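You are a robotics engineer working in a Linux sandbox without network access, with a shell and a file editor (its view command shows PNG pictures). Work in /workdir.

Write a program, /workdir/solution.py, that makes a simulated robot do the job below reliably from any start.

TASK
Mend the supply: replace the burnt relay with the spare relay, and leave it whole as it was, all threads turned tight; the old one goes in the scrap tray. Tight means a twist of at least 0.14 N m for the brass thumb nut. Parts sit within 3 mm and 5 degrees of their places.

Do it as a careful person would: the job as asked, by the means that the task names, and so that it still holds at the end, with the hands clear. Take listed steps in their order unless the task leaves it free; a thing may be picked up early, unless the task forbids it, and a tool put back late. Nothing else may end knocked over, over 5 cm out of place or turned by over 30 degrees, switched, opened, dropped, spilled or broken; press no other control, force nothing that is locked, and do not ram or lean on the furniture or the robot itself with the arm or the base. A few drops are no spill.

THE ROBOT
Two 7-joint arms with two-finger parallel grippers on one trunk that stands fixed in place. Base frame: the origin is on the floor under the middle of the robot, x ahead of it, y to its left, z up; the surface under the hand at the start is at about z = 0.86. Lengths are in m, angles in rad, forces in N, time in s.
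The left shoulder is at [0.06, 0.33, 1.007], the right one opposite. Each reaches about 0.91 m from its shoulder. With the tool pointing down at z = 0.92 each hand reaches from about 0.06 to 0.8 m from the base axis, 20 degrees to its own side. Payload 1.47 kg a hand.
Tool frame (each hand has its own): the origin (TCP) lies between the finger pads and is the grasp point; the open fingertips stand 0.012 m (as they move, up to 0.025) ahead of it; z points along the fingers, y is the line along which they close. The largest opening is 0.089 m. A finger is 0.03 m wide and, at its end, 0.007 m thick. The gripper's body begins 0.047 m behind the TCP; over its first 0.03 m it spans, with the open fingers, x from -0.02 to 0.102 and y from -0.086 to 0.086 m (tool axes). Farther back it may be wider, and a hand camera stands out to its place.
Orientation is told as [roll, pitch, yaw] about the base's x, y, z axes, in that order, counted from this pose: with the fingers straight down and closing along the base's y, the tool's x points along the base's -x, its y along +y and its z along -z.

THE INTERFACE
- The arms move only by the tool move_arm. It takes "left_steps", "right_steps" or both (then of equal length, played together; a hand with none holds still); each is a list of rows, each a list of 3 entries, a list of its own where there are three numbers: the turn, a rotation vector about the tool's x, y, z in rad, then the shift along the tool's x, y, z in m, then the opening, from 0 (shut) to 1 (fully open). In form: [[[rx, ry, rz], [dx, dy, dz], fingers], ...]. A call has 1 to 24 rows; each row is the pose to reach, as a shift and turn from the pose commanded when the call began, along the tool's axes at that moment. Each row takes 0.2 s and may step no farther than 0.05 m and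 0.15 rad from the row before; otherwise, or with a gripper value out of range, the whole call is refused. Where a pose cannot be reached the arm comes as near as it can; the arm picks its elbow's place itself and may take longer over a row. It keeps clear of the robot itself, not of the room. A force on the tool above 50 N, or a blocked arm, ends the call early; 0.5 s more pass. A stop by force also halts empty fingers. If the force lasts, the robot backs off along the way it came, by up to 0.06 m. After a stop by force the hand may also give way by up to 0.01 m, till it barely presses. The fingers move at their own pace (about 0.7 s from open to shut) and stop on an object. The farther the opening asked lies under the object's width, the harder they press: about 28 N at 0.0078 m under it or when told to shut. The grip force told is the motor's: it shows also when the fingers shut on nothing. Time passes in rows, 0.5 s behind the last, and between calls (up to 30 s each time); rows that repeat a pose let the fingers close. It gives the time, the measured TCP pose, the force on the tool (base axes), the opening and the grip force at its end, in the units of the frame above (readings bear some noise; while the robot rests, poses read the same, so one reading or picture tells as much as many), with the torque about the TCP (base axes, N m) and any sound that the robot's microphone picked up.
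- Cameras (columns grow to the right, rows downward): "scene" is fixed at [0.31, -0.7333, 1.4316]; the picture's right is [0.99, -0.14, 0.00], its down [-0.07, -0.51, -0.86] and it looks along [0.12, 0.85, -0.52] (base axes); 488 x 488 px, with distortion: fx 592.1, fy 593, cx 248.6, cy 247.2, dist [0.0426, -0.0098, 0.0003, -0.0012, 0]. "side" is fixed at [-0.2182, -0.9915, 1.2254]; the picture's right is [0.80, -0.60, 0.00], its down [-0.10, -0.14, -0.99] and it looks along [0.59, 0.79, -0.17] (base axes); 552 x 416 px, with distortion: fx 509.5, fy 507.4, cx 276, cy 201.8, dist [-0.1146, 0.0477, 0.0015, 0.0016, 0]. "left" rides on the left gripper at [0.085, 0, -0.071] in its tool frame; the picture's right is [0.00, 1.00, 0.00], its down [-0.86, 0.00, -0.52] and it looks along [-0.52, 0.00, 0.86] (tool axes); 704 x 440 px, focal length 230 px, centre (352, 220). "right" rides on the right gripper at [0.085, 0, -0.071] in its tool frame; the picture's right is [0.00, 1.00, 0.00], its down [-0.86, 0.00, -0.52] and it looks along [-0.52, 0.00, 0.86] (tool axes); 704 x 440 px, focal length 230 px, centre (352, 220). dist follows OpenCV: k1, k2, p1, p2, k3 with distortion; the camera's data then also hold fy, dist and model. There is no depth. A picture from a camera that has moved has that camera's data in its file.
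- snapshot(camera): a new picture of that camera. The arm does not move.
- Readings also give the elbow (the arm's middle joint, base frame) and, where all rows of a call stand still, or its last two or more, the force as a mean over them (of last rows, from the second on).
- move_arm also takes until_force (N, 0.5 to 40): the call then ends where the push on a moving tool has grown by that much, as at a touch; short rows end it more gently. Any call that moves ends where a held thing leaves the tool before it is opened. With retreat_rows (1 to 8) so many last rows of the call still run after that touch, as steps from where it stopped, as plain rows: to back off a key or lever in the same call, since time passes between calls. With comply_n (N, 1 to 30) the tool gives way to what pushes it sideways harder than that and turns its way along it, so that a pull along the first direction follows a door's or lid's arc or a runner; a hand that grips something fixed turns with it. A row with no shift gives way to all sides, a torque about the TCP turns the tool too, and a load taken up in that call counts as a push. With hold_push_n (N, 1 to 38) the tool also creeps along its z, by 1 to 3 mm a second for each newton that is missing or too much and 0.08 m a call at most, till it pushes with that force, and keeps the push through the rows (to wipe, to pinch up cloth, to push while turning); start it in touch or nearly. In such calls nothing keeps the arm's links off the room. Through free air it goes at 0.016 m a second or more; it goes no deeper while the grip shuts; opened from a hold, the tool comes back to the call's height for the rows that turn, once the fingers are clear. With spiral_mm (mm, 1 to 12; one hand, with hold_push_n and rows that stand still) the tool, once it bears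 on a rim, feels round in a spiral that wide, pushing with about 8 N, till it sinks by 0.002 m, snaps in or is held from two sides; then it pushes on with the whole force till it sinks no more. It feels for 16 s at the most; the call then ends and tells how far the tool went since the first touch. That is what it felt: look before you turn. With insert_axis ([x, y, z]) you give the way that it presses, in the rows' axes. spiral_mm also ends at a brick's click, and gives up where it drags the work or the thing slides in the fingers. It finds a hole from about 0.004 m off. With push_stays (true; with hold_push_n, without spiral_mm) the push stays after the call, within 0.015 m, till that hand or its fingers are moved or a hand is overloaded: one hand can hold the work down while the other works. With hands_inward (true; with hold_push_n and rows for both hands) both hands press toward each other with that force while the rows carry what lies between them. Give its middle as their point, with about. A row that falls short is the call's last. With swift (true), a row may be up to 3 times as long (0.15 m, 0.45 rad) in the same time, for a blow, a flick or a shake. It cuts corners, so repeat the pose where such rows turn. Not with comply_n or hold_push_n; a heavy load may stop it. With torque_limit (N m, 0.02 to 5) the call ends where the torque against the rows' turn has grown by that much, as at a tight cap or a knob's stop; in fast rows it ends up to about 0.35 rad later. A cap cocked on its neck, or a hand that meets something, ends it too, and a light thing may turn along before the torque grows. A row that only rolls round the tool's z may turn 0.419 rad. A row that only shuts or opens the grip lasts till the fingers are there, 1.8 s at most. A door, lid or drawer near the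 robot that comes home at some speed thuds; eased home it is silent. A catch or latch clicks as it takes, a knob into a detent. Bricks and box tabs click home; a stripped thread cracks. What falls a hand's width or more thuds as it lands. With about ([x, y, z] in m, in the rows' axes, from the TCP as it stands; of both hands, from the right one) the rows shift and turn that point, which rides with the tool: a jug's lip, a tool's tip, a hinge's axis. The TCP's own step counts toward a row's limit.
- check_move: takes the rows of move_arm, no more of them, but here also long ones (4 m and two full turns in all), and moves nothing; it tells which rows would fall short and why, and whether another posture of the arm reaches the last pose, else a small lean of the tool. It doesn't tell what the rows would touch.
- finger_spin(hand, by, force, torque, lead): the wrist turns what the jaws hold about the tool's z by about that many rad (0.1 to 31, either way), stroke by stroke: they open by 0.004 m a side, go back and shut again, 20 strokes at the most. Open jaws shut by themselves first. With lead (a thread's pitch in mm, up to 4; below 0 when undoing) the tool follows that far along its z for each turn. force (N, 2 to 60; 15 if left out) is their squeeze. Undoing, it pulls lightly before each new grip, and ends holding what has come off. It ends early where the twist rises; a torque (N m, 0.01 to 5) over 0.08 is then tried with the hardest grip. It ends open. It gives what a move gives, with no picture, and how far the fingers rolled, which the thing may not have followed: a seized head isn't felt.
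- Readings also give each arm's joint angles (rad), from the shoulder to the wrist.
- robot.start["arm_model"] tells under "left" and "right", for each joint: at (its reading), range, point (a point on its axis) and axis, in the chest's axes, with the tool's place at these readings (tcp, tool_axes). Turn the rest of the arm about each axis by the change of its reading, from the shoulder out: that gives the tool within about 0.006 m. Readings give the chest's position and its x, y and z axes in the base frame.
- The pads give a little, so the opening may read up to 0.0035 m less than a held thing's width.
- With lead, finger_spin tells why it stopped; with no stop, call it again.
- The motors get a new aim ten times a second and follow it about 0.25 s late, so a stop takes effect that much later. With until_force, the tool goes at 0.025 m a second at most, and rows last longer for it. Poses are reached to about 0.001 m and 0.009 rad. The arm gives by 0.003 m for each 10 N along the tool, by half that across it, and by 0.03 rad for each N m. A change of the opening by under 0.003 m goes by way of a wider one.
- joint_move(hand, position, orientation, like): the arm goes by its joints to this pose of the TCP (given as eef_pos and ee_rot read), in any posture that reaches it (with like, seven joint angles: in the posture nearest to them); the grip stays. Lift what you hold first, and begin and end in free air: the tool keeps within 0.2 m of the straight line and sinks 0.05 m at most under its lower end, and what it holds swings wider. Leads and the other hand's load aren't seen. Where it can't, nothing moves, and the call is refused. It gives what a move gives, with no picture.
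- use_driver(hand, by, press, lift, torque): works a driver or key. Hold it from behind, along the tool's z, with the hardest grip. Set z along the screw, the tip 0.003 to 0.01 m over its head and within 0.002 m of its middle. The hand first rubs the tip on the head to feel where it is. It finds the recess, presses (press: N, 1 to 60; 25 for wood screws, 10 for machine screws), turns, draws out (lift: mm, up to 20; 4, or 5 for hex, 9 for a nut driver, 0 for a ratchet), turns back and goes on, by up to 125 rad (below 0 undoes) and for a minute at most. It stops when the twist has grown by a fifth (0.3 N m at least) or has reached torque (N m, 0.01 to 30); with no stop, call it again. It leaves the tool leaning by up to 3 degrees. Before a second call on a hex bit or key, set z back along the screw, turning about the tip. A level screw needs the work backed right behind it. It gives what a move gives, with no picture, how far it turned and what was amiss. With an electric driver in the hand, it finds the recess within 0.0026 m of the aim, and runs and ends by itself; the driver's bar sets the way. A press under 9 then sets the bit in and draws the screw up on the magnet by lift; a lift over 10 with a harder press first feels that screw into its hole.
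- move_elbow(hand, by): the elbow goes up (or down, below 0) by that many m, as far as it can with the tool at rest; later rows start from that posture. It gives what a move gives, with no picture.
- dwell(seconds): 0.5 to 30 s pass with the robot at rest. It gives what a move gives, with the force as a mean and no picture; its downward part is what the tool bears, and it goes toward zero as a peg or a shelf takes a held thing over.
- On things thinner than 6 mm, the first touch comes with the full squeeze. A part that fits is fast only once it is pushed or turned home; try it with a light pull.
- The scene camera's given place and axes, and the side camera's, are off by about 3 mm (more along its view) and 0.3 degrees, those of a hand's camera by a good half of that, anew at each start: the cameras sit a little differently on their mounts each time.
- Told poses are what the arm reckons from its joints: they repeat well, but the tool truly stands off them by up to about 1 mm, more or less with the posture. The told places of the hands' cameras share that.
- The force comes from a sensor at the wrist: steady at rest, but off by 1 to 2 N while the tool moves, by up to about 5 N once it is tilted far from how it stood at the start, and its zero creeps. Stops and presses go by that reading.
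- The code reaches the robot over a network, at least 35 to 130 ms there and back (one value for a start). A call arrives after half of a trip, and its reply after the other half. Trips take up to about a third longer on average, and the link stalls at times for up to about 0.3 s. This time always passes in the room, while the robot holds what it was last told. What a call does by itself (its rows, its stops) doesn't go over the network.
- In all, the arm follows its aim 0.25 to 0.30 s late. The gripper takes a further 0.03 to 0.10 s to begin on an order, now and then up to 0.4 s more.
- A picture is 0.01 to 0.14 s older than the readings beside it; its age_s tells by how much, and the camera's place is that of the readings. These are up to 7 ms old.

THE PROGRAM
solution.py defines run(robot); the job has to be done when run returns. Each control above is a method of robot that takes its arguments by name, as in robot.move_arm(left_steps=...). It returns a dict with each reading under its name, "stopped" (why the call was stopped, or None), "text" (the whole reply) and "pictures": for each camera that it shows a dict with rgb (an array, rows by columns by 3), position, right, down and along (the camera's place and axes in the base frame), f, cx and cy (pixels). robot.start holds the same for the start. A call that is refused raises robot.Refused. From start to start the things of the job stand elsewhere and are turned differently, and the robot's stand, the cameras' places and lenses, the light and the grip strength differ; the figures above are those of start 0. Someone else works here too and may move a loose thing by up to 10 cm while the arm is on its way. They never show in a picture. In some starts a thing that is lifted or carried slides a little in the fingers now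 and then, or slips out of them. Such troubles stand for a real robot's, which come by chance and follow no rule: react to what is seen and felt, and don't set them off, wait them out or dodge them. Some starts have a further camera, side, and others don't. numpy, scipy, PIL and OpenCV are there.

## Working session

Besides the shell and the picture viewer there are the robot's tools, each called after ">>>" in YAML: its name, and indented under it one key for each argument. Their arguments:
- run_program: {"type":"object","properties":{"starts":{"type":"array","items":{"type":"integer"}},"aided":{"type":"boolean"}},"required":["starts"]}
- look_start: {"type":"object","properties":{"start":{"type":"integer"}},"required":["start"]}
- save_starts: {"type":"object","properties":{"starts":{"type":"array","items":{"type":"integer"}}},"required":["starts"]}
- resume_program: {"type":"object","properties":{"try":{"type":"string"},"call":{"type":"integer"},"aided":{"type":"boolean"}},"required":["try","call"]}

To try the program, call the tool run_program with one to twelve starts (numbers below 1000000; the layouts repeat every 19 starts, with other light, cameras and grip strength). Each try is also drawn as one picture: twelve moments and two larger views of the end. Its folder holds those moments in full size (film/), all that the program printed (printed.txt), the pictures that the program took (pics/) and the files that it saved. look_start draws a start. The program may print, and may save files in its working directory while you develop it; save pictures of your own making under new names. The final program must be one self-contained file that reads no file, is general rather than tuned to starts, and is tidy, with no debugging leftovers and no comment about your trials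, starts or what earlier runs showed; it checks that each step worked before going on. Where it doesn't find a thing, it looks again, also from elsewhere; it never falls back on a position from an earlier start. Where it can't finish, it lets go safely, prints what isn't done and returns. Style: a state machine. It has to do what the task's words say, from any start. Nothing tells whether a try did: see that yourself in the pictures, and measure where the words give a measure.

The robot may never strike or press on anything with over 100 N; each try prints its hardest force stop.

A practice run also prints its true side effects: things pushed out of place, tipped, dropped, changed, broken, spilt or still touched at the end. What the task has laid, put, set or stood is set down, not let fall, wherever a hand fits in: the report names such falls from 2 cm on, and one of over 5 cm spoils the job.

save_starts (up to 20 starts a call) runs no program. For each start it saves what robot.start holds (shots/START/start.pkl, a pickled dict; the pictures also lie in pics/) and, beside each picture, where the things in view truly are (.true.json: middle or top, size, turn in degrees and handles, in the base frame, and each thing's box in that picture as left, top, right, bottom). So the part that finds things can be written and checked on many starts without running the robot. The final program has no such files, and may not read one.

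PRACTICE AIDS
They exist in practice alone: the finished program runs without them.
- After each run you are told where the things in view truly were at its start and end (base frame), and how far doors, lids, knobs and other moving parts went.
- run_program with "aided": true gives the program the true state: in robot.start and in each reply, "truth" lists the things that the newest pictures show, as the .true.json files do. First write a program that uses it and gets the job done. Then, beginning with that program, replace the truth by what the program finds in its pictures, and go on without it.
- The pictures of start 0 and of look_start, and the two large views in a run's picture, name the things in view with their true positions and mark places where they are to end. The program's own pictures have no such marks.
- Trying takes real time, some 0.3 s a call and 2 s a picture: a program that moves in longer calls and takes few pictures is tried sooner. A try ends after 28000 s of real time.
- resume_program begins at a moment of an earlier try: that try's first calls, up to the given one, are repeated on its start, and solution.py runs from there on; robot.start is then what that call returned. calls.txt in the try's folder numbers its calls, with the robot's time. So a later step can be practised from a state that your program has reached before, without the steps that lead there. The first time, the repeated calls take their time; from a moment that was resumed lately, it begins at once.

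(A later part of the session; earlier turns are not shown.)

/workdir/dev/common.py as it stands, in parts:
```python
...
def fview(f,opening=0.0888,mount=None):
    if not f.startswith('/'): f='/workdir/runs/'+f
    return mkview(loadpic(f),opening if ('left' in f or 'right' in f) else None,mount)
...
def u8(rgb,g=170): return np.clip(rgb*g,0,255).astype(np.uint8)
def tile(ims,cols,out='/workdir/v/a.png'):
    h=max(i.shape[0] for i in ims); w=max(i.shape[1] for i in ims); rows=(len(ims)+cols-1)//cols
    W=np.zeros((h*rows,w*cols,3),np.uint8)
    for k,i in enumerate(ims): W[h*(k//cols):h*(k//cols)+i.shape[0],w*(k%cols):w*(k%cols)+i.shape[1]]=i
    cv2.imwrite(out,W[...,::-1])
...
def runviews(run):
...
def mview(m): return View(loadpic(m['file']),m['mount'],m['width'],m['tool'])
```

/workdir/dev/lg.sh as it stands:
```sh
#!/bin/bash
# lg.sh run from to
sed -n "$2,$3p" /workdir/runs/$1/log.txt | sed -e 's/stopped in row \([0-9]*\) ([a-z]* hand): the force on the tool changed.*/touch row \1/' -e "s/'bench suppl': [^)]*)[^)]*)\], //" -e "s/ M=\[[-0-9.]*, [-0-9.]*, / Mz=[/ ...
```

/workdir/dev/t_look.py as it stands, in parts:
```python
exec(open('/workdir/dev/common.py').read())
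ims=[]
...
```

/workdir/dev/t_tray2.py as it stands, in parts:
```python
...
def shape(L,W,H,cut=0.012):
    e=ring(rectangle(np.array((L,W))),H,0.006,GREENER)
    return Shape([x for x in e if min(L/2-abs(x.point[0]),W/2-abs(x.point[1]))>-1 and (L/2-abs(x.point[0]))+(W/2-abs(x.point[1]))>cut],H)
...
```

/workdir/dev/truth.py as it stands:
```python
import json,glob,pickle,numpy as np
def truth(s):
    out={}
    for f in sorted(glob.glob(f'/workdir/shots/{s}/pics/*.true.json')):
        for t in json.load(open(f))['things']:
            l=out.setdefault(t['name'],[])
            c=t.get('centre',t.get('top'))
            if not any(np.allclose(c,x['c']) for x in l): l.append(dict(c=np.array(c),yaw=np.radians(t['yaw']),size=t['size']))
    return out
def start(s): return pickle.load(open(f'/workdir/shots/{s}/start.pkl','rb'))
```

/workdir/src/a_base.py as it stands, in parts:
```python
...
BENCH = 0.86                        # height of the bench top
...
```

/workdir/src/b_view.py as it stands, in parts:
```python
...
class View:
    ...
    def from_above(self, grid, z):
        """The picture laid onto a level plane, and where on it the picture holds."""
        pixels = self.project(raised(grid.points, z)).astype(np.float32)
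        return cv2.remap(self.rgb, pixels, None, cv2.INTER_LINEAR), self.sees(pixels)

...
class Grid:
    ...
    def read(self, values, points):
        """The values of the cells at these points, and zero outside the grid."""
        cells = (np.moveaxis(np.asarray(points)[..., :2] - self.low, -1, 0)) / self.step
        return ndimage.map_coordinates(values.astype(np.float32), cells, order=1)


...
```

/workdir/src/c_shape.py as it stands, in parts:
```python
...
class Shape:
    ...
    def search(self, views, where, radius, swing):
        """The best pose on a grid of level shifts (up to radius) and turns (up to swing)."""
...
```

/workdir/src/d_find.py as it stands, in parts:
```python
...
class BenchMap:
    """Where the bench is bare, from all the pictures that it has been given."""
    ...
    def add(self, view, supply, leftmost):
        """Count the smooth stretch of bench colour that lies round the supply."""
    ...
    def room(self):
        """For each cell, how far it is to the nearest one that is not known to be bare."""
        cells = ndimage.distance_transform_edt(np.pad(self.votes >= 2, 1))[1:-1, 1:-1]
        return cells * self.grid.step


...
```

```bash
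cd /workdir; dev/lg.sh 035_start36 22 130 210
```

```text
    free_place cover -> [0.4540 -0.3020 0.8600 yaw 94.06 tilt 0.00]
=== UNDO_NUT nut t=35.8 call 19
  20 t=37.8 move_ r {n: 1, rz: 0.0, d: [0.0, 0.0, 0.0], o: 34.0} p=[0.5546, -0.0649, 1.0099] r=[0.001, 0.002, 1.334] F=[0.2, -0.1, 0.3] Mz=[0.01] w=0.0348 g=0.1
  21 t=39.0 joint r {} p=[0.5827, 0.0188, 0.9851] r=[-0.002, 0.0, 1.197] F=[0.3, 0.0, 0.1] Mz=[0.02] w=0.0348 g=0.2
  23 t=40.2 SNAP#6 right truth {spare relay: [([0.579, -0.277, 0.881], -13.0, 0)], brass thumb: [([0.581, 0.019, 0.933], -111.0, 0), ([0.519, -0.142, 0.933], -111.0, 0)], scrap tray: [([0.499, 0.23, 0.875], -90
    near THE_COVER from [0.5506 -0.0615 0.9235 yaw 68.59 tilt 0.22] -> [0.5502 -0.0613 0.9242 yaw 68.57 tilt 0.41] s=0.94 n=78 d=0.14
  24 t=42.9 move_ r {until_force: 6.0, n: 6, rz: 0.0, d: [0.1, -0.2, 25.6], o: 34.0} p=[0.5819, 0.0181, 0.959] r=[0.0, 0.0, 1.197] F=[-0.1, -0.1, 0.2] Mz=[0.02] w=0.0348 g=0.1
  25 t=43.8 move_ r {n: 1, rz: 0.0, d: [-0.5, 0.5, 0.0], o: 34.0} p=[0.5819, 0.019, 0.9595] r=[-0.002, 0.0, 1.197] F=[0.0, 0.1, 0.1] Mz=[0.01] w=0.0348 g=0.2
  26 t=44.6 move_ r {n: 1, rz: 0.0, d: [0.3, 0.1, 2.5], o: 34.0} p=[0.5819, 0.019, 0.9572] r=[0.0, 0.0, 1.197] F=[0.1, 0.1, 0.3] Mz=[0.01] w=0.0348 g=0.2
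  27 t=45.5 move_ r {n: 1, rz: 0.0, d: [0.3, 0.1, 2.2], o: 34.0} p=[0.5817, 0.0189, 0.9546] r=[-0.002, 0.0, 1.197] F=[0.1, 0.1, 0.2] Mz=[0.02] w=0.0348 g=0.1
  28 t=46.6 move_ r {n: 1, rz: 0.0, d: [0.0, 0.0, 0.0], o: 0.0} p=[0.5813, 0.0191, 0.9546] r=[0.007, 0.003, 1.198] F=[-1.2, 0.0, 0.5] Mz=[0.01] w=0.022 g=27.8
  29 t=49.9 move_ r {n: 13, rz: 1.149, d: [0.0, 0.0, -0.7], o: 0.0} p=[0.5817, 0.0188, 0.9554] r=[-0.002, -0.002, 0.047] F=[-0.5, 1.2, 0.3] Mz=[0.02] w=0.022 g=27.6
  30 t=51.0 move_ r {n: 1, rz: 0.0, d: [0.0, 0.0, 0.0], o: 34.0} p=[0.5818, 0.0188, 0.9553] r=[-0.001, 0.007, 0.045] F=[0.0, -0.1, 0.1] Mz=[0.01] w=0.034 g=0.1
  31 t=54.2 move_ r {n: 13, rz: -1.086, d: [0.0, 0.0, 0.0], o: 34.0} p=[0.5816, 0.0181, 0.9552] r=[0.005, -0.002, 1.129] F=[0.2, -0.1, 0.1] Mz=[0.0] w=0.034 g=0.1
  32 t=55.3 move_ r {n: 1, rz: 0.0, d: [0.0, 0.0, 0.0], o: 0.0} p=[0.5814, 0.0186, 0.9555] r=[0.005, -0.002, 1.129] F=[0.0, 0.0, 0.1] Mz=[0.0] w=0.022 g=27.4
  33 t=58.7 move_ r {n: 13, rz: 1.081, d: [0.0, 0.0, -0.7], o: 0.0} p=[0.5811, 0.0186, 0.9562] r=[0.0, 0.004, 0.052] F=[-0.4, 0.9, 0.1] Mz=[0.04] w=0.022 g=28.3
  34 t=59.8 move_ r {n: 1, rz: 0.0, d: [0.0, 0.0, 0.0], o: 34.0} p=[0.5814, 0.0182, 0.9563] r=[0.0, 0.004, 0.051] F=[0.0, 0.2, 0.0] Mz=[0.01] w=0.034 g=0.1
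  35 t=63.0 move_ r {n: 13, rz: -1.079, d: [0.0, 0.0, 0.0], o: 34.0} p=[0.5818, 0.0182, 0.9561] r=[0.002, -0.004, 1.124] F=[0.3, 0.1, 0.0] Mz=[0.02] w=0.034 g=0.1
  36 t=64.1 move_ r {n: 1, rz: 0.0, d: [0.0, 0.0, 0.0], o: 0.0} p=[0.5813, 0.0187, 0.956] r=[0.002, -0.002, 1.128] F=[-1.0, 0.5, 0.1] Mz=[0.01] w=0.022 g=28.0
  37 t=67.4 move_ r {n: 13, rz: 1.08, d: [0.0, 0.0, -0.7], o: 0.0} p=[0.5813, 0.0189, 0.9566] r=[0.0, 0.005, 0.049] F=[-0.2, 0.9, 0.2] Mz=[-0.01] w=0.022 g=28.1
  38 t=68.5 move_ r {n: 1, rz: 0.0, d: [0.0, 0.0, 0.0], o: 34.0} p=[0.5813, 0.0189, 0.9566] r=[-0.002, 0.005, 0.049] F=[0.0, -0.2, -0.1] Mz=[0.01] w=0.034 g=0.1
  39 t=71.8 move_ r {n: 13, rz: -1.082, d: [0.0, 0.0, 0.0], o: 34.0} p=[0.5814, 0.0186, 0.957] r=[0.005, -0.002, 1.131] F=[0.1, 0.0, 0.0] Mz=[0.01] w=0.034 g=0.0
  40 t=72.8 move_ r {n: 1, rz: 0.0, d: [0.0, 0.0, 0.0], o: 0.0} p=[0.5813, 0.0187, 0.957] r=[0.005, -0.002, 1.129] F=[-0.5, -0.7, 0.1] Mz=[-0.01] w=0.0215 g=28.1
  41 t=76.1 move_ r {n: 13, rz: 1.081, d: [0.0, 0.0, -0.7], o: 0.0} p=[0.5812, 0.0189, 0.9576] r=[0.0, 0.0, 0.056] F=[-0.5, 0.5, 0.0] Mz=[0.0] w=0.0215 g=27.6
  42 t=77.2 move_ r {n: 1, rz: 0.0, d: [0.0, 0.0, 0.0], o: 34.0} p=[0.5812, 0.0188, 0.9577] r=[0.0, 0.0, 0.054] F=[0.3, -0.2, 0.3] Mz=[0.01] w=0.0335 g=0.1
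  43 t=80.5 move_ r {n: 13, rz: -1.077, d: [0.0, 0.0, 0.0], o: 34.0} p=[0.5821, 0.0185, 0.9574] r=[0.005, -0.002, 1.124] F=[0.1, -0.1, -0.1] Mz=[0.01] w=0.0335 g=0.0
  44 t=81.5 move_ r {n: 1, rz: 0.0, d: [0.0, 0.0, 0.0], o: 0.0} p=[0.5815, 0.019, 0.9574] r=[0.005, -0.002, 1.128] F=[-0.4, 0.2, 0.2] Mz=[0.0] w=0.0215 g=27.8
  45 t=84.9 move_ r {n: 13, rz: 1.08, d: [0.0, 0.0, -0.7], o: 0.0} p=[0.5815, 0.0189, 0.9581] r=[0.0, 0.002, 0.051] F=[0.1, 0.3, 0.0] Mz=[-0.01] w=0.0215 g=27.7
  46 t=86.0 move_ r {n: 1, rz: 0.0, d: [0.0, 0.0, 0.0], o: 34.0} p=[0.5815, 0.0188, 0.9581] r=[-0.002, 0.002, 0.051] F=[0.2, 0.0, 0.1] Mz=[0.01] w=0.0348 g=0.1
  47 t=89.2 move_ r {n: 13, rz: -1.08, d: [0.0, 0.0, 0.0], o: 34.0} p=[0.5814, 0.0186, 0.9578] r=[0.005, -0.002, 1.126] F=[0.1, -0.3, 0.0] Mz=[0.02] w=0.0348 g=0.1
  48 t=90.3 move_ r {n: 1, rz: 0.0, d: [0.0, 0.0, 0.0], o: 0.0} p=[0.5812, 0.0189, 0.9579] r=[0.005, -0.004, 1.128] F=[-0.1, -0.3, 0.1] Mz=[0.02] w=0.0215 g=27.8
  49 t=93.8 move_ r {n: 13, rz: 1.08, d: [0.0, 0.0, -0.7], o: 0.0} p=[0.5813, 0.0188, 0.9586] r=[0.002, 0.003, 0.051] F=[0.3, 0.4, 0.0] Mz=[0.03] w=0.0215 g=28.0
  50 t=94.8 move_ r {n: 1, rz: 0.0, d: [0.0, 0.0, 0.0], o: 34.0} p=[0.5813, 0.0188, 0.9586] r=[0.002, 0.004, 0.049] F=[0.2, -0.1, 0.1] Mz=[0.01] w=0.0335 g=0.2
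  51 t=98.9 move_ r {n: 13, rz: -1.082, d: [0.0, 0.0, 0.0], o: 34.0} p=[0.5811, 0.0184, 0.9588] r=[0.004, 0.0, 1.129] F=[0.0, -0.2, -0.1] Mz=[0.01] w=0.0335 g=0.1
  52 t=100.2 move_ r {n: 1, rz: 0.0, d: [0.0, 0.0, 0.0], o: 0.0} p=[0.5815, 0.0189, 0.9607] r=[0.005, -0.001, 1.129] F=[0.2, 0.7, 2.6] Mz=[0.01] w=0.0213 g=28.4
  53 t=103.5 move_ r {n: 13, rz: 1.081, d: [0.0, 0.0, -0.7], o: 0.0} p=[0.5815, 0.0188, 0.9612] r=[0.001, 0.002, 0.052] F=[1.7, 3.0, 2.3] Mz=[-0.01] w=0.0213 g=27.9
  54 t=104.3 move_ r {n: 1, rz: -0.0, d: [0.0, 0.0, -3.0], o: 0.0} p=[0.5815, 0.0188, 0.9612] r=[0.001, 0.002, 0.052] F=[2.2, 3.8, -2.0] Mz=[-0.01] w=0.0213 g=28.3
  55 t=106.0 move_ r {n: 5, rz: -0.0, d: [0.0, 0.0, -12.0], o: 0.0} p=[0.5823, 0.0163, 0.9666] r=[-0.002, 0.007, 0.051] F=[-1.0, -2.5, -16.2] Mz=[0.01] w=0.0213 g=28.4
=== PARK_NUT nut t=106.0 call 55
    free_place nut -> [0.4220 0.0500 0.8600 yaw 1.39 tilt 0.00]
  56 t=107.2 move_ r {n: 1, rz: -0.0, d: [0.1, -0.0, -18.4], o: 0.0} p=[0.5824, 0.0143, 0.9877] r=[-0.005, 0.01, 0.047] F=[-1.6, -5.1, -18.1] Mz=[0.02] w=0.0215 g=27.7
  57 t=108.3 joint r {} p=[0.5641, 0.0334, 1.0053] r=[0.007, -0.007, 0.089] F=[-1.2, 2.8, -0.5] Mz=[0.04] w=0.0 g=22.9
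      > stopped (right hand): the held thing left the tool; the commanded pose is now the measured one
  59 t=111.5 move_ r {n: 1, rz: 0.0, d: [0.0, 0.0, 0.0], o: 35.0} p=[0.5675, 0.0298, 1.0026] r=[-0.002, -0.009, 0.082] F=[0.1, -0.3, 0.2] Mz=[0.01] w=0.0348 g=0.1
PARK_NUT: the nut slipped out of the fingers.
=== RECOVER nut t=111.5 call 59
  60 t=111.5 SNAP#7 scene truth {spare relay: [([0.579, -0.277, 0.881], -13.0, 0)], brass thumb: [([0.587, 0.023, 0.938], 167.0, 0), ([0.521, -0.136, 0.933], -113.0, 0)], scrap tray: [([0.499, 0.23, 0.875], -90
  61 t=113.1 joint r {} p=[0.564, 0.0337, 1.0997] r=[0.0, 0.0, 0.085] F=[0.0, -0.4, 0.1] Mz=[0.01] w=0.0348 g=0.1
  63 t=114.3 SNAP#8 right truth {spare relay: [([0.579, -0.277, 0.881], -13.0, 0)], brass thumb: [([0.587, 0.023, 0.938], 167.0, 0), ([0.521, -0.136, 0.933], -113.0, 0)], scrap tray: [([0.499, 0.23, 0.875], -90
  64 t=115.3 move_ r {n: 1, rz: 0.0, d: [0.0, 0.0, 0.0], o: 35.0} p=[0.564, 0.0336, 1.0998] r=[0.0, 0.0, 0.085] F=[0.1, -0.1, 0.0] Mz=[0.01] w=0.0348 g=0.0
  65 t=116.9 joint r {} p=[0.5723, 0.0285, 1.0047] r=[-0.002, -0.004, -0.255] F=[0.1, -0.4, 0.3] Mz=[0.01] w=0.0348 g=0.0
  67 t=118.1 SNAP#9 right truth {spare relay: [([0.579, -0.277, 0.881], -13.0, 0)], brass thumb: [([0.587, 0.023, 0.938], 167.0, 0), ([0.521, -0.136, 0.933], -113.0, 0)], scrap tray: [([0.499, 0.23, 0.875], -90
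  68 t=120.8 joint r {} p=[0.5947, 0.0428, 1.0051] r=[0.003, -0.002, -1.756] F=[0.1, -0.2, 0.2] Mz=[0.01] w=0.0348 g=0.0
  70 t=122.0 SNAP#10 right truth {spare relay: [([0.579, -0.277, 0.881], -13.0, 0)], brass thumb: [([0.587, 0.023, 0.938], 167.0, 0), ([0.521, -0.136, 0.933], -113.0, 0)], scrap tray: [([0.499, 0.23, 0.875], -9
  71 t=124.6 joint r {} p=[0.6111, 0.0191, 1.0046] r=[0.002, -0.002, 2.929] F=[0.0, -0.3, 0.1] Mz=[0.01] w=0.0348 g=0.0
  73 t=125.8 SNAP#11 right truth {spare relay: [([0.579, -0.277, 0.881], -13.0, 0)], brass thumb: [([0.587, 0.023, 0.938], 167.0, 0), ([0.521, -0.136, 0.933], -113.0, 0)], scrap tray: [([0.499, 0.23, 0.875], -9
  74 t=128.4 joint r {} p=[0.5884, 0.0028, 1.005] r=[-0.003, 0.004, 1.422] F=[0.1, -0.3, 0.1] Mz=[0.0] w=0.0348 g=0.1
  76 t=129.6 SNAP#12 right truth {spare relay: [([0.579, -0.277, 0.881], -13.0, 0)], brass thumb: [([0.587, 0.023, 0.938], 167.0, 0), ([0.521, -0.136, 0.933], -113.0, 0)], scrap tray: [([0.499, 0.23, 0.875], -9
    lying_at s=0.98 n=208
    examine nut [0.591 0.023 0.935] -> [0.5877 0.0228 0.9313 yaw -82.32 tilt 0.00]
    locate nut -> [0.5877 0.0228 0.9313 yaw -82.32 tilt 0.00] centre [0.5877 0.0228 0.9388] axis [-0.  0.  1.]
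=== PARK_NUT nut t=129.6 call 76
    grasp nut right [0.0000 -0.0000 0.0270 yaw 135.00 tilt 0.00] clear 12.9
  77 t=140.1 move_ r {n: 1, rz: 0.0, d: [0.0, 0.0, 0.0], o: np.float64(36.0)} p=[0.5884, 0.0029, 1.0048] r=[-0.003, 0.003, 1.426] F=[0.2, -0.2, 0.0] Mz=[0.0] w=0.036 g=0.0
  78 t=141.5 joint r {} p=[0.5876, 0.0229, 0.9844] r=[0.0, 0.004, 0.914] F=[-0.1, -0.2, 0.2] Mz=[0.02] w=0.036 g=0.2
  80 t=142.7 SNAP#13 right truth {spare relay: [([0.579, -0.277, 0.881], -13.0, 0)], brass thumb: [([0.587, 0.023, 0.938], 167.0, 0), ([0.521, -0.136, 0.933], -113.0, 0)], scrap tray: [([0.499, 0.23, 0.875], -9
    near A_NUT from [0.5877 0.0228 0.9313 yaw -82.32 tilt 0.00] -> [0.5876 0.0232 0.9313 yaw -82.32 tilt 0.00] s=1.00 n=52 d=0.15
  81 t=144.5 move_ r {until_force: 6.0, n: 5, rz: -0.003, d: [-0.2, 0.2, 21.5], o: np.float64(36.0)} p=[0.588, 0.023, 0.9639] r=[0.0, 0.002, 0.925] F=[0.0, -0.1, 0.0] Mz=[0.0] w=0.036 g=0.1
  82 t=145.4 move_ r {n: 1, rz: 0.006, d: [0.1, 0.4, 1.7], o: np.float64(36.0)} p=[0.5871, 0.023, 0.9619] r=[0.0, 0.002, 0.916] F=[0.1, -0.2, 0.2] Mz=[0.01] w=0.036 g=0.1
  83 t=146.3 move_ r {n: 1, rz: -0.003, d: [-0.5, -0.3, 1.7], o: np.float64(36.0)} p=[0.5879, 0.024, 0.9602] r=[0.0, -0.01, 0.918] F=[0.1, -0.1, -0.3] Mz=[0.0] w=0.036 g=0.1
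  84 t=147.2 move_ r {n: 1, rz: -0.001, d: [0.8, -0.3, 1.9], o: np.float64(36.0)} p=[0.5874, 0.0227, 0.9582] r=[0.0, 0.002, 0.925] F=[0.1, 0.0, 0.0] Mz=[0.01] w=0.036 g=0.0
  85 t=148.4 move_ r {n: 1, rz: 0.0, d: [0.0, 0.0, 0.0], o: 0.0} p=[0.587, 0.023, 0.9582] r=[0.002, 0.002, 0.927] F=[-0.8, 0.5, 0.2] Mz=[0.0] w=0.0215 g=27.3
    free_place nut -> [0.4220 0.0500 0.8600 yaw -43.61 tilt 0.00]
  86 t=149.6 move_ r {n: 1, rz: -0.0, d: [0.1, 0.1, -26.8], o: 0.0} p=[0.5868, 0.0184, 0.9718] r=[0.007, 0.021, 0.923] F=[-0.7, -3.0, -16.5] Mz=[0.03] w=0.0215 g=28.2
  87 t=150.9 joint r {} p=[0.5048, 0.0324, 0.9757] r=[0.002, 0.004, 1.248] F=[0.6, -2.0, -15.6] Mz=[0.04] w=0.022 g=28.2
  88 t=152.1 joint r {} p=[0.4218, 0.0498, 0.9857] r=[0.007, -0.005, 1.608] F=[0.8, 1.0, -14.7] Mz=[0.04] w=0.022 g=28.1
  89 t=153.4 move_ r {until_force: 5.0, n: 19, rz: 0.005, d: [0.8, -0.9, 90.8], o: 0.0} p=[0.4193, 0.0526, 0.9798] r=[0.012, -0.002, 1.611] F=[-0.5, 1.7, -13.8] Mz=[0.04] w=0.0215 g=27.9
      > touch row 4
PARK_NUT: the nut found no footing.
=== PARK_NUT nut t=153.4 call 89
    free_place nut -> [0.4060 -0.0140 0.8600 yaw -47.59 tilt 0.00]
  90 t=154.6 move_ r {n: 1, rz: -0.0, d: [-0.0, 0.1, -5.2], o: 0.0} p=[0.4197, 0.0505, 0.9833] r=[0.012, 0.002, 1.611] F=[1.1, -2.2, -16.4] Mz=[0.05] w=0.0215 g=27.7
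  91 t=155.8 joint r {} p=[0.4031, -0.0117, 0.9858] r=[0.007, 0.002, 1.543] F=[-2.1, 2.5, -13.0] Mz=[0.03] w=0.022 g=27.6
  92 t=156.6 move_ r {n: 1, rz: 0.01, d: [2.7, -3.0, -0.0], o: 0.0} p=[0.4042, -0.0122, 0.987] r=[0.009, -0.002, 1.534] F=[-6.0, 4.4, -10.6] Mz=[0.04] w=0.022 g=28.5
  93 t=157.8 move_ r {until_force: 5.0, n: 19, rz: 0.001, d: [2.4, -2.7, 92.1], o: 0.0} p=[0.4035, -0.0117, 0.9847] r=[0.01, -0.002, 1.536] F=[0.4, -0.9, -15.5] Mz=[0.03] w=0.022 g=27.8
      > touch row 3
PARK_NUT: the nut found no footing.
=== PARK_NUT nut t=157.8 call 93
    free_place nut -> [0.4540 0.0980 0.8600 yaw -42.63 tilt 0.00]
  94 t=159.7 joint r {} p=[0.4564, 0.0926, 0.9809] r=[0.005, 0.01, 1.618] F=[1.1, -4.1, -16.6] Mz=[0.0] w=0.0213 g=27.6
  95 t=160.5 move_ r {n: 1, rz: -0.002, d: [-5.0, 2.1, -0.0], o: 0.0} p=[0.4543, 0.0976, 0.9809] r=[0.005, 0.009, 1.618] F=[0.7, -4.8, -16.9] Mz=[-0.01] w=0.0213 g=27.8
  96 t=162.4 move_ r {until_force: 5.0, n: 18, rz: -0.002, d: [-0.7, -0.2, 86.0], o: 0.0} p=[0.451, 0.1035, 0.9709] r=[0.003, -0.007, 1.621] F=[-0.9, 0.8, -13.2] Mz=[-0.01] w=0.0213 g=27.7
      > touch row 5
PARK_NUT: the nut found no footing.
=== PARK_NUT nut t=162.4 call 96
    free_place nut -> [0.4060 0.1300 0.8600 yaw -36.95 tilt 0.00]
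  97 t=163.6 move_ r {n: 1, rz: -0.0, d: [-0.1, 0.0, -14.1], o: 0.0} p=[0.4533, 0.0987, 0.9818] r=[0.003, 0.003, 1.616] F=[1.0, -4.1, -16.7] Mz=[0.01] w=0.0213 g=27.6
  98 t=164.7 joint r {} p=[0.4067, 0.1289, 0.9858] r=[0.005, 0.003, 1.719] F=[0.1, 0.4, -13.6] Mz=[0.01] w=0.0213 g=28.2
  99 t=166.0 move_ r {until_force: 5.0, n: 19, rz: 0.0, d: [-0.9, 0.0, 90.9], o: 0.0} p=[0.4044, 0.1313, 0.9802] r=[0.007, 0.0, 1.721] F=[-0.9, 2.4, -12.8] Mz=[-0.01] w=0.0213 g=28.0
      > touch row 4
PARK_NUT: the nut found no footing.
    free_place nut -> [0.3900 0.2100 0.8600 yaw 13.57 tilt 0.00]
  100 t=167.2 move_ r {n: 1, rz: -0.0, d: [0.0, 0.0, -4.8], o: 0.0} p=[0.4054, 0.1294, 0.984] r=[0.009, 0.002, 1.721] F=[-1.9, 0.4, -13.7] Mz=[-0.01] w=0.0213 g=27.5
  101 t=168.5 joint r {} p=[0.3999, 0.1605, 1.0018] r=[-0.011, -0.014, 2.0] F=[-0.4, 0.1, -1.7] Mz=[0.03] w=0.0 g=23.0
      > stopped (right hand): the held thing left the tool; the commanded pose is now the measured one
  103 t=170.7 move_ r {n: 1, rz: 0.0, d: [0.0, 0.0, 0.0], o: 35.0} p=[0.4015, 0.1588, 1.0021] r=[-0.011, -0.014, 1.993] F=[0.0, -0.3, 0.1] Mz=[0.02] w=0.0348 g=0.1
  104 t=171.8 move_ r {n: 1, rz: 0.0, d: [0.0, 0.0, 0.0], o: 40.8} p=[0.4015, 0.1588, 1.0021] r=[-0.011, -0.014, 1.993] F=[-0.1, -0.2, 0.1] Mz=[0.01] w=0.0408 g=0.0
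  105 t=173.2 joint r {} p=[0.4012, 0.0337, 1.0691] r=[-0.001, 0.003, 1.779] F=[-0.1, -0.4, 0.3] Mz=[0.01] w=0.0408 g=0.0
  106 t=174.6 joint r {} p=[0.4001, -0.0909, 1.1359] r=[-0.005, -0.002, 1.499] F=[0.0, 0.0, -0.2] Mz=[0.01] w=0.0408 g=0.0
```

```bash
cd /workdir && n=$(grep -n "=== PLUG_SPARE" runs/035_start68/log.txt | head -1 | cut -d: -f1); dev/lg.sh 035_start68 $n $((n+200)) 200 | grep -v "^ *[0-9]* t=.*n: 1, rz.*o: np" | head -90
```

```text
=== PLUG_SPARE spare relay t=324.7 call 191
    grasp spare relay right [0.0000 0.0024 0.0468 yaw 90.00 tilt 11.46] clear 17.3
  192 t=327.2 joint l {} p=[0.5905, 0.2328, 1.0802] r=[-0.004, 0.002, 2.351] F=[0.1, -0.7, 0.1] Mz=[-0.01] w=0.0349 g=0.1
  193 t=329.7 joint l {} p=[0.4953, 0.2868, 1.1743] r=[0.0, 0.0, -2.342] F=[0.0, -0.6, 0.1] Mz=[-0.01] w=0.0349 g=0.1
  194 t=332.1 joint l {} p=[0.3995, 0.3397, 1.2704] r=[0.003, 0.001, -0.71] F=[0.3, -0.3, 0.0] Mz=[-0.02] w=0.0349 g=0.0
  196 t=334.6 joint r {} p=[0.4815, -0.2776, 1.1987] r=[-0.002, 0.002, 1.478] F=[0.0, -0.4, -0.6] Mz=[0.0] w=0.0357 g=0.1
  197 t=336.2 joint r {} p=[0.5626, -0.2149, 1.1282] r=[-0.002, 0.003, 2.199] F=[-0.1, 0.1, -0.4] Mz=[0.0] w=0.0357 g=0.1
  198 t=337.6 joint r {} p=[0.6436, -0.1526, 1.0567] r=[0.002, -0.003, 2.887] F=[-0.1, -0.2, -0.4] Mz=[0.0] w=0.0357 g=0.1
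  199 t=339.1 joint r {} p=[0.7253, -0.0899, 0.9845] r=[-0.004, 0.199, -2.735] F=[0.5, 0.2, -0.4] Mz=[0.0] w=0.0357 g=0.0
  201 t=340.1 SNAP#21 right truth {spare relay: [([0.731, -0.086, 0.881], -69.0, 0)], brass thumb: [([0.534, 0.115, 0.866], 102.0, 0), ([0.519, -0.255, 0.866], -111.0, 0)], scrap tray: [([0.689, 0.184
    near THE_SPARE from [0.7271 -0.0893 0.8600 yaw 113.53 tilt 0.00] -> [0.7308 -0.0860 0.8600 yaw 110.60 tilt 0.00] s=0.96 n=56 d=0.25
  203 t=343.1 move_ r {until_force: 6.0, n: 6, rz: 0.002, d: [-5.1, -0.6, 28.3], o: np.float64(35.0)} p=[0.7283, -0.0866, 0.9564] r=[0.0, 0.199, -2.78] F=[0.4, -0.1, 0.2] Mz=[0.01] w=0.0357 g=0.1
  205 t=344.1 SNAP#22 right truth {spare relay: [([0.731, -0.086, 0.881], -69.0, 0)], brass thumb: [([0.534, 0.115, 0.866], 102.0, 0), ([0.519, -0.255, 0.866], -111.0, 0)], scrap tray: [([0.689, 0.184
    near THE_SPARE from [0.7308 -0.0860 0.8600 yaw 110.60 tilt 0.00] -> [0.7306 -0.0863 0.8600 yaw 110.95 tilt 0.00] s=0.99 n=56 d=0.21
  206 t=346.7 move_ r {until_force: 6.0, n: 9, rz: -0.003, d: [-9.0, 0.8, 43.7], o: np.float64(35.0)} p=[0.7287, -0.087, 0.9118] r=[0.005, 0.202, -2.777] F=[0.0, 0.0, 0.1] Mz=[0.0] w=0.0357 g=0.0
  210 t=350.1 move_ r {n: 1, rz: 0.0, d: [0.0, 0.0, 0.0], o: 0.0} p=[0.7278, -0.0869, 0.9072] r=[-0.002, 0.197, -2.779] F=[0.3, 0.2, 0.1] Mz=[0.0] w=0.0212 g=27.9
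    free_place spare relay -> [0.3900 -0.0940 0.8600 yaw -99.43 tilt 0.00]
  211 t=353.3 move_ r {n: 4, rz: 0.0, d: [18.2, -0.2, -91.2], o: 0.0} p=[0.7272, -0.0881, 0.9993] r=[-0.002, 0.197, -2.779] F=[-0.1, 0.2, -1.0] Mz=[0.0] w=0.0212 g=28.0
  212 t=355.0 joint r {} p=[0.6151, -0.0906, 0.9995] r=[0.0, -0.002, -1.939] F=[0.0, 0.0, -0.2] Mz=[0.01] w=0.0212 g=28.3
  213 t=356.8 joint r {} p=[0.5042, -0.0931, 0.9995] r=[0.005, 0.0, -1.073] F=[-0.2, 0.1, -0.3] Mz=[0.0] w=0.0212 g=27.7
  214 t=358.7 joint r {} p=[0.3929, -0.0951, 1.0006] r=[-0.003, 0.195, -0.166] F=[0.1, -0.3, -0.4] Mz=[0.0] w=0.0212 g=28.1
  215 t=362.9 move_ r {until_force: 5.0, n: 18, rz: 0.002, d: [-16.3, 0.9, 83.8], o: 0.0} p=[0.3918, -0.0935, 0.9145] r=[-0.005, 0.195, -0.168] F=[0.2, -0.1, 0.0] Mz=[0.01] w=0.0212 g=27.8
  216 t=366.3 move_ r {until_force: 3.0, n: 14, rz: 0.0, d: [-3.9, 0.1, 19.6], o: 0.0} p=[0.3927, -0.0936, 0.8943] r=[-0.003, 0.195, -0.168] F=[-0.2, 0.0, -0.4] Mz=[0.0] w=0.0212 g=27.6
PLUG_SPARE: the spare relay found no footing.
=== PLUG_SPARE spare relay t=366.3 call 216
    free_place spare relay -> [0.3900 -0.1580 0.8600 yaw -107.47 tilt 0.00]
  217 t=368.5 move_ r {n: 4, rz: 0.0, d: [20.5, -0.3, -103.9], o: 0.0} p=[0.3925, -0.0941, 1.0009] r=[0.0, 0.199, -0.166] F=[0.2, 0.0, -0.8] Mz=[0.0] w=0.0212 g=27.9
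  218 t=369.4 joint r {} p=[0.393, -0.1587, 1.0003] r=[-0.002, 0.196, -0.307] F=[0.0, -0.2, -0.6] Mz=[0.01] w=0.0208 g=27.6
  219 t=373.6 move_ r {until_force: 5.0, n: 18, rz: 0.001, d: [-16.3, -0.0, 83.5], o: 0.0} p=[0.3926, -0.1588, 0.9154] r=[-0.003, 0.195, -0.306] F=[-0.1, -0.3, -0.4] Mz=[-0.01] w=0.0208 g=28.6
  220 t=377.0 move_ r {until_force: 3.0, n: 14, rz: 0.0, d: [-3.9, 0.1, 19.6], o: 0.0} p=[0.3921, -0.1588, 0.8951] r=[-0.003, 0.195, -0.306] F=[-0.1, -0.3, -0.3] Mz=[0.0] w=0.0208 g=27.9
PLUG_SPARE: the spare relay found no footing.
=== PLUG_SPARE spare relay t=377.0 call 220
    free_place spare relay -> [0.3900 -0.2220 0.8600 yaw -116.88 tilt 0.00]
  221 t=379.5 move_ r {n: 4, rz: 0.0, d: [20.4, -0.3, -103.1], o: 0.0} p=[0.3924, -0.159, 1.0008] r=[-0.003, 0.195, -0.306] F=[0.3, -0.5, -0.3] Mz=[-0.02] w=0.0208 g=27.3
  222 t=380.5 joint r {} p=[0.3928, -0.2239, 1.0005] r=[-0.002, 0.196, -0.47] F=[0.4, -0.3, -0.3] Mz=[-0.01] w=0.0208 g=27.9
  223 t=384.8 move_ r {until_force: 5.0, n: 18, rz: 0.002, d: [-16.1, 0.6, 83.8], o: 0.0} p=[0.3914, -0.2225, 0.9145] r=[-0.004, 0.195, -0.477] F=[0.2, -0.3, -0.4] Mz=[0.0] w=0.0208 g=27.8
  224 t=388.2 move_ r {until_force: 3.0, n: 14, rz: 0.0, d: [-3.9, 0.1, 19.6], o: 0.0} p=[0.3919, -0.2227, 0.895] r=[-0.003, 0.197, -0.477] F=[0.0, -0.4, -0.4] Mz=[-0.02] w=0.0208 g=28.5
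PLUG_SPARE: the spare relay found no footing.
=== PLUG_SPARE spare relay t=388.2 call 224
    free_place spare relay -> [0.3740 -0.3020 0.8600 yaw -129.90 tilt 0.00]
  225 t=390.6 move_ r {n: 4, rz: -0.0, d: [20.6, -0.3, -103.2], o: 0.0} p=[0.3916, -0.2227, 1.0002] r=[-0.004, 0.195, -0.476] F=[0.4, -0.2, -0.8] Mz=[0.01] w=0.0208 g=28.3
  226 t=391.9 joint r {} p=[0.376, -0.3037, 0.9999] r=[-0.002, 0.196, -0.694] F=[-0.2, -0.3, -0.4] Mz=[0.0] w=0.0208 g=27.9
  227 t=395.9 move_ r {until_force: 5.0, n: 17, rz: 0.005, d: [-16.7, 0.2, 83.0], o: 0.0} p=[0.3764, -0.3036, 0.9156] r=[-0.002, 0.195, -0.703] F=[0.0, -0.1, -0.3] Mz=[0.0] w=0.0208 g=27.1
  228 t=399.3 move_ r {until_force: 3.0, n: 14, rz: 0.0, d: [-3.9, 0.0, 19.6], o: 0.0} p=[0.3763, -0.3034, 0.8958] r=[-0.002, 0.195, -0.703] F=[0.0, -0.2, -0.2] Mz=[0.0] w=0.0208 g=28.0
PLUG_SPARE: the spare relay found no footing.
=== PLUG_SPARE spare relay t=399.3 call 228
    free_place spare relay -> [0.3260 -0.3500 0.8600 yaw -139.30 tilt 0.00]
  229 t=401.9 move_ r {n: 4, rz: 0.0, d: [20.2, -0.2, -102.4], o: 0.0} p=[0.3765, -0.3042, 1.0001] r=[-0.002, 0.195, -0.703] F=[0.3, -0.2, -0.3] Mz=[0.0] w=0.0208 g=27.7
  230 t=402.9 joint r {} p=[0.3276, -0.3528, 0.9999] r=[-0.003, 0.195, -0.864] F=[0.3, 0.0, -0.4] Mz=[0.0] w=0.0208 g=27.9
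  231 t=406.9 move_ r {until_force: 5.0, n: 17, rz: -0.0, d: [-16.1, 0.9, 83.2], o: 0.0} p=[0.3283, -0.352, 0.9157] r=[-0.003, 0.194, -0.862] F=[0.2, -0.1, -0.1] Mz=[0.0] w=0.0208 g=27.8
  232 t=410.3 move_ r {until_force: 3.0, n: 14, rz: -0.0, d: [-3.9, 0.1, 19.6], o: 0.0} p=[0.3282, -0.3512, 0.8955] r=[-0.003, 0.194, -0.862] F=[0.0, -0.3, -0.5] Mz=[-0.01] w=0.0208 g=28.0
PLUG_SPARE: the spare relay found no footing.
    free_place spare relay -> [0.2140 -0.4300 0.8600 yaw -168.00 tilt 0.00]
  233 t=412.6 move_ r {n: 4, rz: -0.0, d: [20.2, -0.3, -102.7], o: 0.0} p=[0.328, -0.352, 1.0003] r=[-0.003, 0.199, -0.864] F=[-0.1, -0.4, -0.8] Mz=[-0.01] w=0.0208 g=27.6
  234 t=414.0 joint r {} p=[0.2145, -0.433, 1.0001] r=[0.0, 0.199, -1.363] F=[0.2, 0.0, -0.5] Mz=[0.0] w=0.0208 g=28.6
  235 t=418.0 move_ r {until_force: 5.0, n: 17, rz: 0.001, d: [-16.6, 0.2, 83.3], o: 0.0} p=[0.215, -0.4325, 0.9155] r=[-0.005, 0.192, -1.363] F=[0.3, -0.1, -0.1] Mz=[0.01] w=0.0208 g=27.6
  236 t=421.4 move_ r {until_force: 3.0, n: 14, rz: 0.0, d: [-3.8, 0.1, 19.6], o: 0.0} p=[0.2146, -0.433, 0.8955] r=[-0.005, 0.192, -1.363] F=[0.1, -0.3, -0.1] Mz=[0.02] w=0.0208 g=27.9
  237 t=426.8 move_ r {until_force: 3.0, n: 24, rz: 0.0, d: [-6.8, 0.2, 34.8], o: 0.0} p=[0.2142, -0.4322, 0.8604] r=[-0.005, 0.192, -1.363] F=[0.0, 0.0, -0.1] Mz=[0.0] w=0.0208 g=27.7
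  238 t=427.8 move_ r {n: 1, rz: 0.0, d: [0.0, 0.0, 0.0], o: 26.8} p=[0.2143, -0.4322, 0.8605] r=[-0.005, 0.192, -1.363] F=[0.0, -0.1, 0.1] Mz=[0.0] w=0.0269 g=0.0
      > heard: thud
  239 t=429.4 move_ r {n: 5, rz: 0.0, d: [23.8, -0.0, -122.2], o: 26.8} p=[0.2151, -0.4327, 0.9841] r=[-0.004, 0.19, -1.361] F=[0.0, -0.1, -0.3] Mz=[0.0] w=0.0269 g=0.0
  240 t=431.9 joint r {} p=[0.2769, -0.4014, 1.0796] r=[0.001, 0.0, -2.684] F=[-0.2, 0.5, 0.4] Mz=[0.0] w=0.0269 g=0.1
  241 t=434.2 joint r {} p=[0.3378, -0.3713, 1.1751] r=[-0.004, 0.0, 2.183] F=[0.0, -0.3, 0.1] Mz=[-0.01] w=0.0269 g=0.1
  242 t=436.7 joint r {} p=[0.4001, -0.3403, 1.2702] r=[0.002, 0.002, 0.712] F=[0.0, -0.1, 0.1] Mz=[-0.01] w=0.0269 g=0.1
  243 t=437.7 move_ l {n: 1, rz: 0.0, d: [0.0, 0.0, 0.0], o: 40.9} p=[0.3998, 0.3399, 1.2696] r=[0.002, 0.003, -0.712] F=[0.0, -0.7, 0.0] Mz=[-0.01] w=0.0407 g=0.1
  244 t=438.5 move_ l {n: 1, rz: 0.0, d: [-0.1, 0.2, -0.4], o: 40.9} p=[0.3999, 0.3394, 1.2704] r=[-0.003, 0.0, -0.712] F=[-0.1, -1.1, -0.1] Mz=[-0.02] w=0.0407 g=0.0
Not done: the spare relay is not plugged in; the cover is not on; a thumb nut is not tight.
END 438.5 {bench supply case: [([0.59, -0.087, 0.898], -111.0, 0)], supply cover: [([0.598, -0.367, 0.871], -141.0, 0)], spare relay: [([0.306, -0.784, 0.01], 139.0, 90)], brass thumb nut: [([0.534, 0
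```

View /workdir/runs/035_start68/film.png

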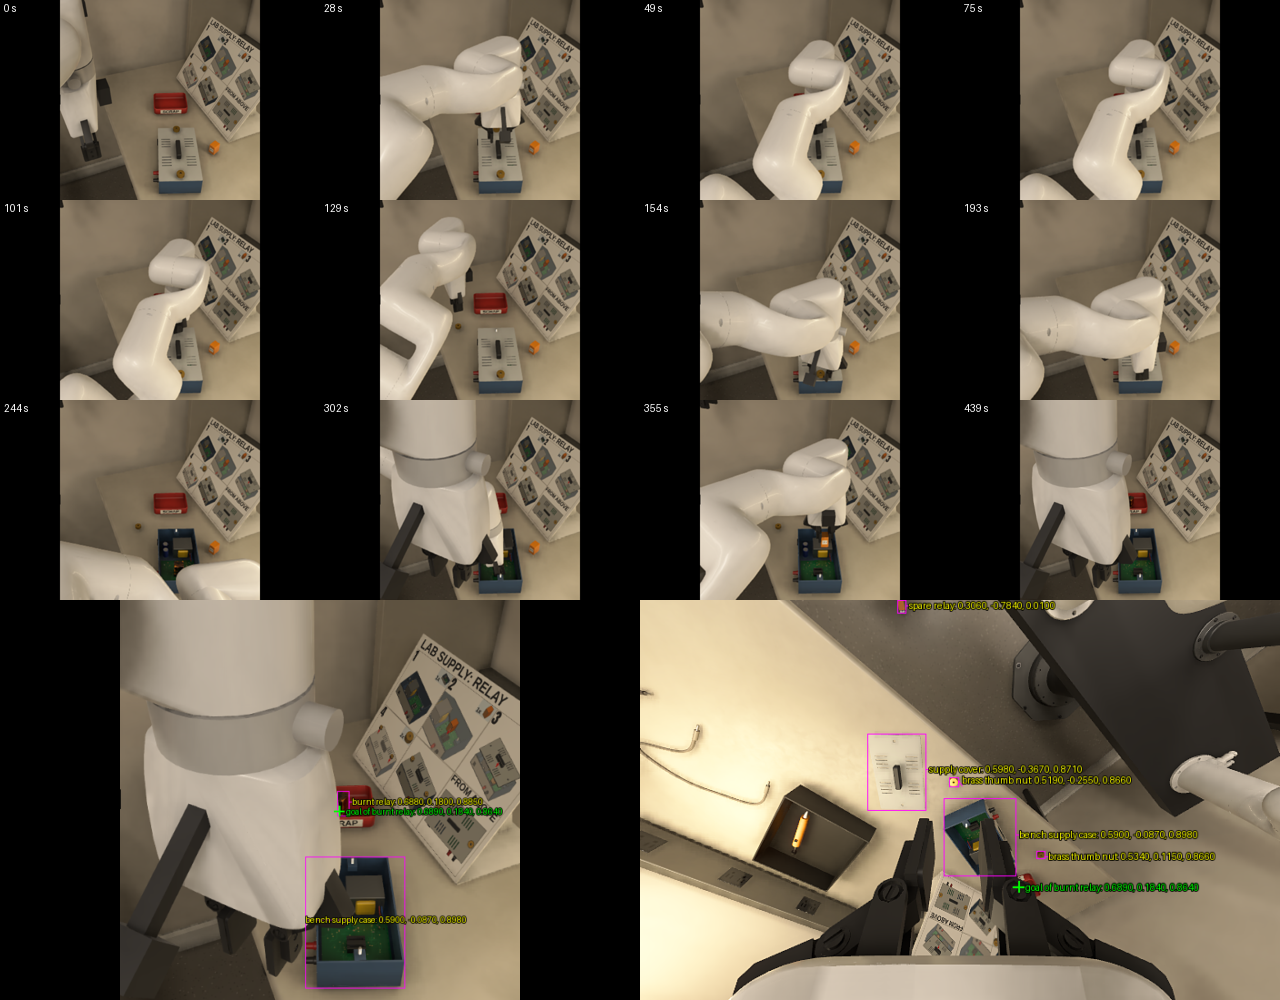

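```bash
cd /workdir && cat > dev/t_map.py <<'EOF'
exec(open('/workdir/dev/common.py').read())
run=sys.argv[1]; d='/workdir/runs/'+run
ms=runviews(run); sup=ms[0]['supply']
vs=[fview(d+f'/pics/000_{k}.png') for k in('right','left','scene')]+[mview(m) for m in ms if m['mount'] is None][:8]
ims=[]; M=BenchMap()
for v in vs:
    m=BenchMap(); m.add(v,sup,0.25); M.add(v,sup,0.25)
    rgb,valid=v.from_above(m.grid,BENCH); im=u8(np.maximum(rgb,0)**0.8*valid[...,None],150)
    im=cv2.resize(im,None,fx=1.2,fy=1.2); mk=cv2.resize((m.votes>0).astype(np.uint8),im.shape[1::-1],interpolation=0)
    cv2.drawContours(im,cv2.findContours(mk,cv2.RETR_LIST,cv2.CHAIN_APPROX_NONE)[0],-1,(0,255,0),1)
    ims.append(im[::-1,::-1])
ims.append(np.repeat(cv2.resize((np.clip(M.votes,0,5)*50).astype(np.uint8),im.shape[1::-1],interpolation=0)[::-1,::-1,None],3,2))
tile(ims,4)
EOF
python3 dev/t_map.py 035_start68
```

```text
(no output)
```

View /workdir/v/a.png

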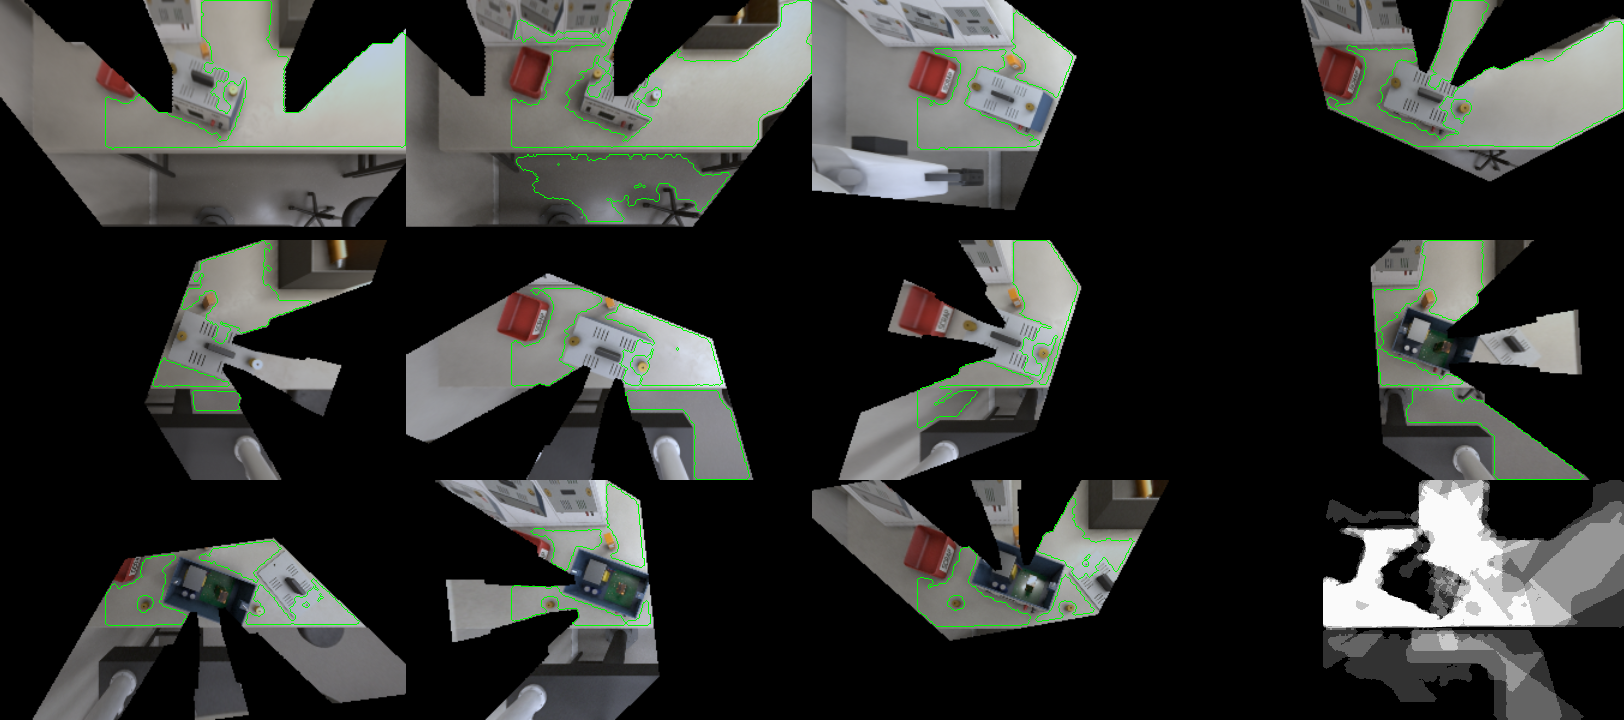

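```bash
cd /workdir && cat > dev/mapsets.py <<'EOF'
def mapset(run):
    d='/workdir/runs/'+run; ms=runviews(run); sup=ms[0]['supply']
    vs=[fview(d+f'/pics/000_{k}.png') for k in('right','left','scene')]+[mview(m) for m in ms if m['mount'] is None][:8]
    import re
    tray=float(re.search(r'search scrap tray -> \[\S+ (\S+)',open(d+'/log.txt').read()).group(1))
    return vs,sup,max(tray+0.06,sup[1,3]+0.14)
EOF
cat > dev/t_map2.py <<'EOF'
exec(open('/workdir/dev/common.py').read()); exec(open('/workdir/dev/mapsets.py').read())
runs=sorted([os.path.basename(d) for p in sys.argv[1:] for d in glob.glob('/workdir/runs/'+p)],key=lambda r:int(r.split('start')[1])%19)
ims=[]
for run in runs:
    vs,sup,left=mapset(run); M=BenchMap()
    for v in vs: M.add(v,sup,left)
    acc=0;n=1e-6
    for v in vs[:2]:
        rgb,valid=v.from_above(M.grid,BENCH); acc=acc+rgb*valid[...,None]; n=n+valid[...,None]
    im=u8(np.maximum(acc/n,0)**0.8,150); mk=(M.room()>0).astype(np.uint8)
    cv2.drawContours(im,cv2.findContours(mk,cv2.RETR_LIST,cv2.CHAIN_APPROX_NONE)[0],-1,(0,255,0),1)
    im=np.ascontiguousarray(im[::-1,::-1]); cv2.putText(im,run[9:],(3,15),0,0.5,(255,255,0),1); ims.append(im)
tile(ims,5)
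EOF
python3 dev/t_map2.py '034*' '035*'
```

```text
(no output)
```

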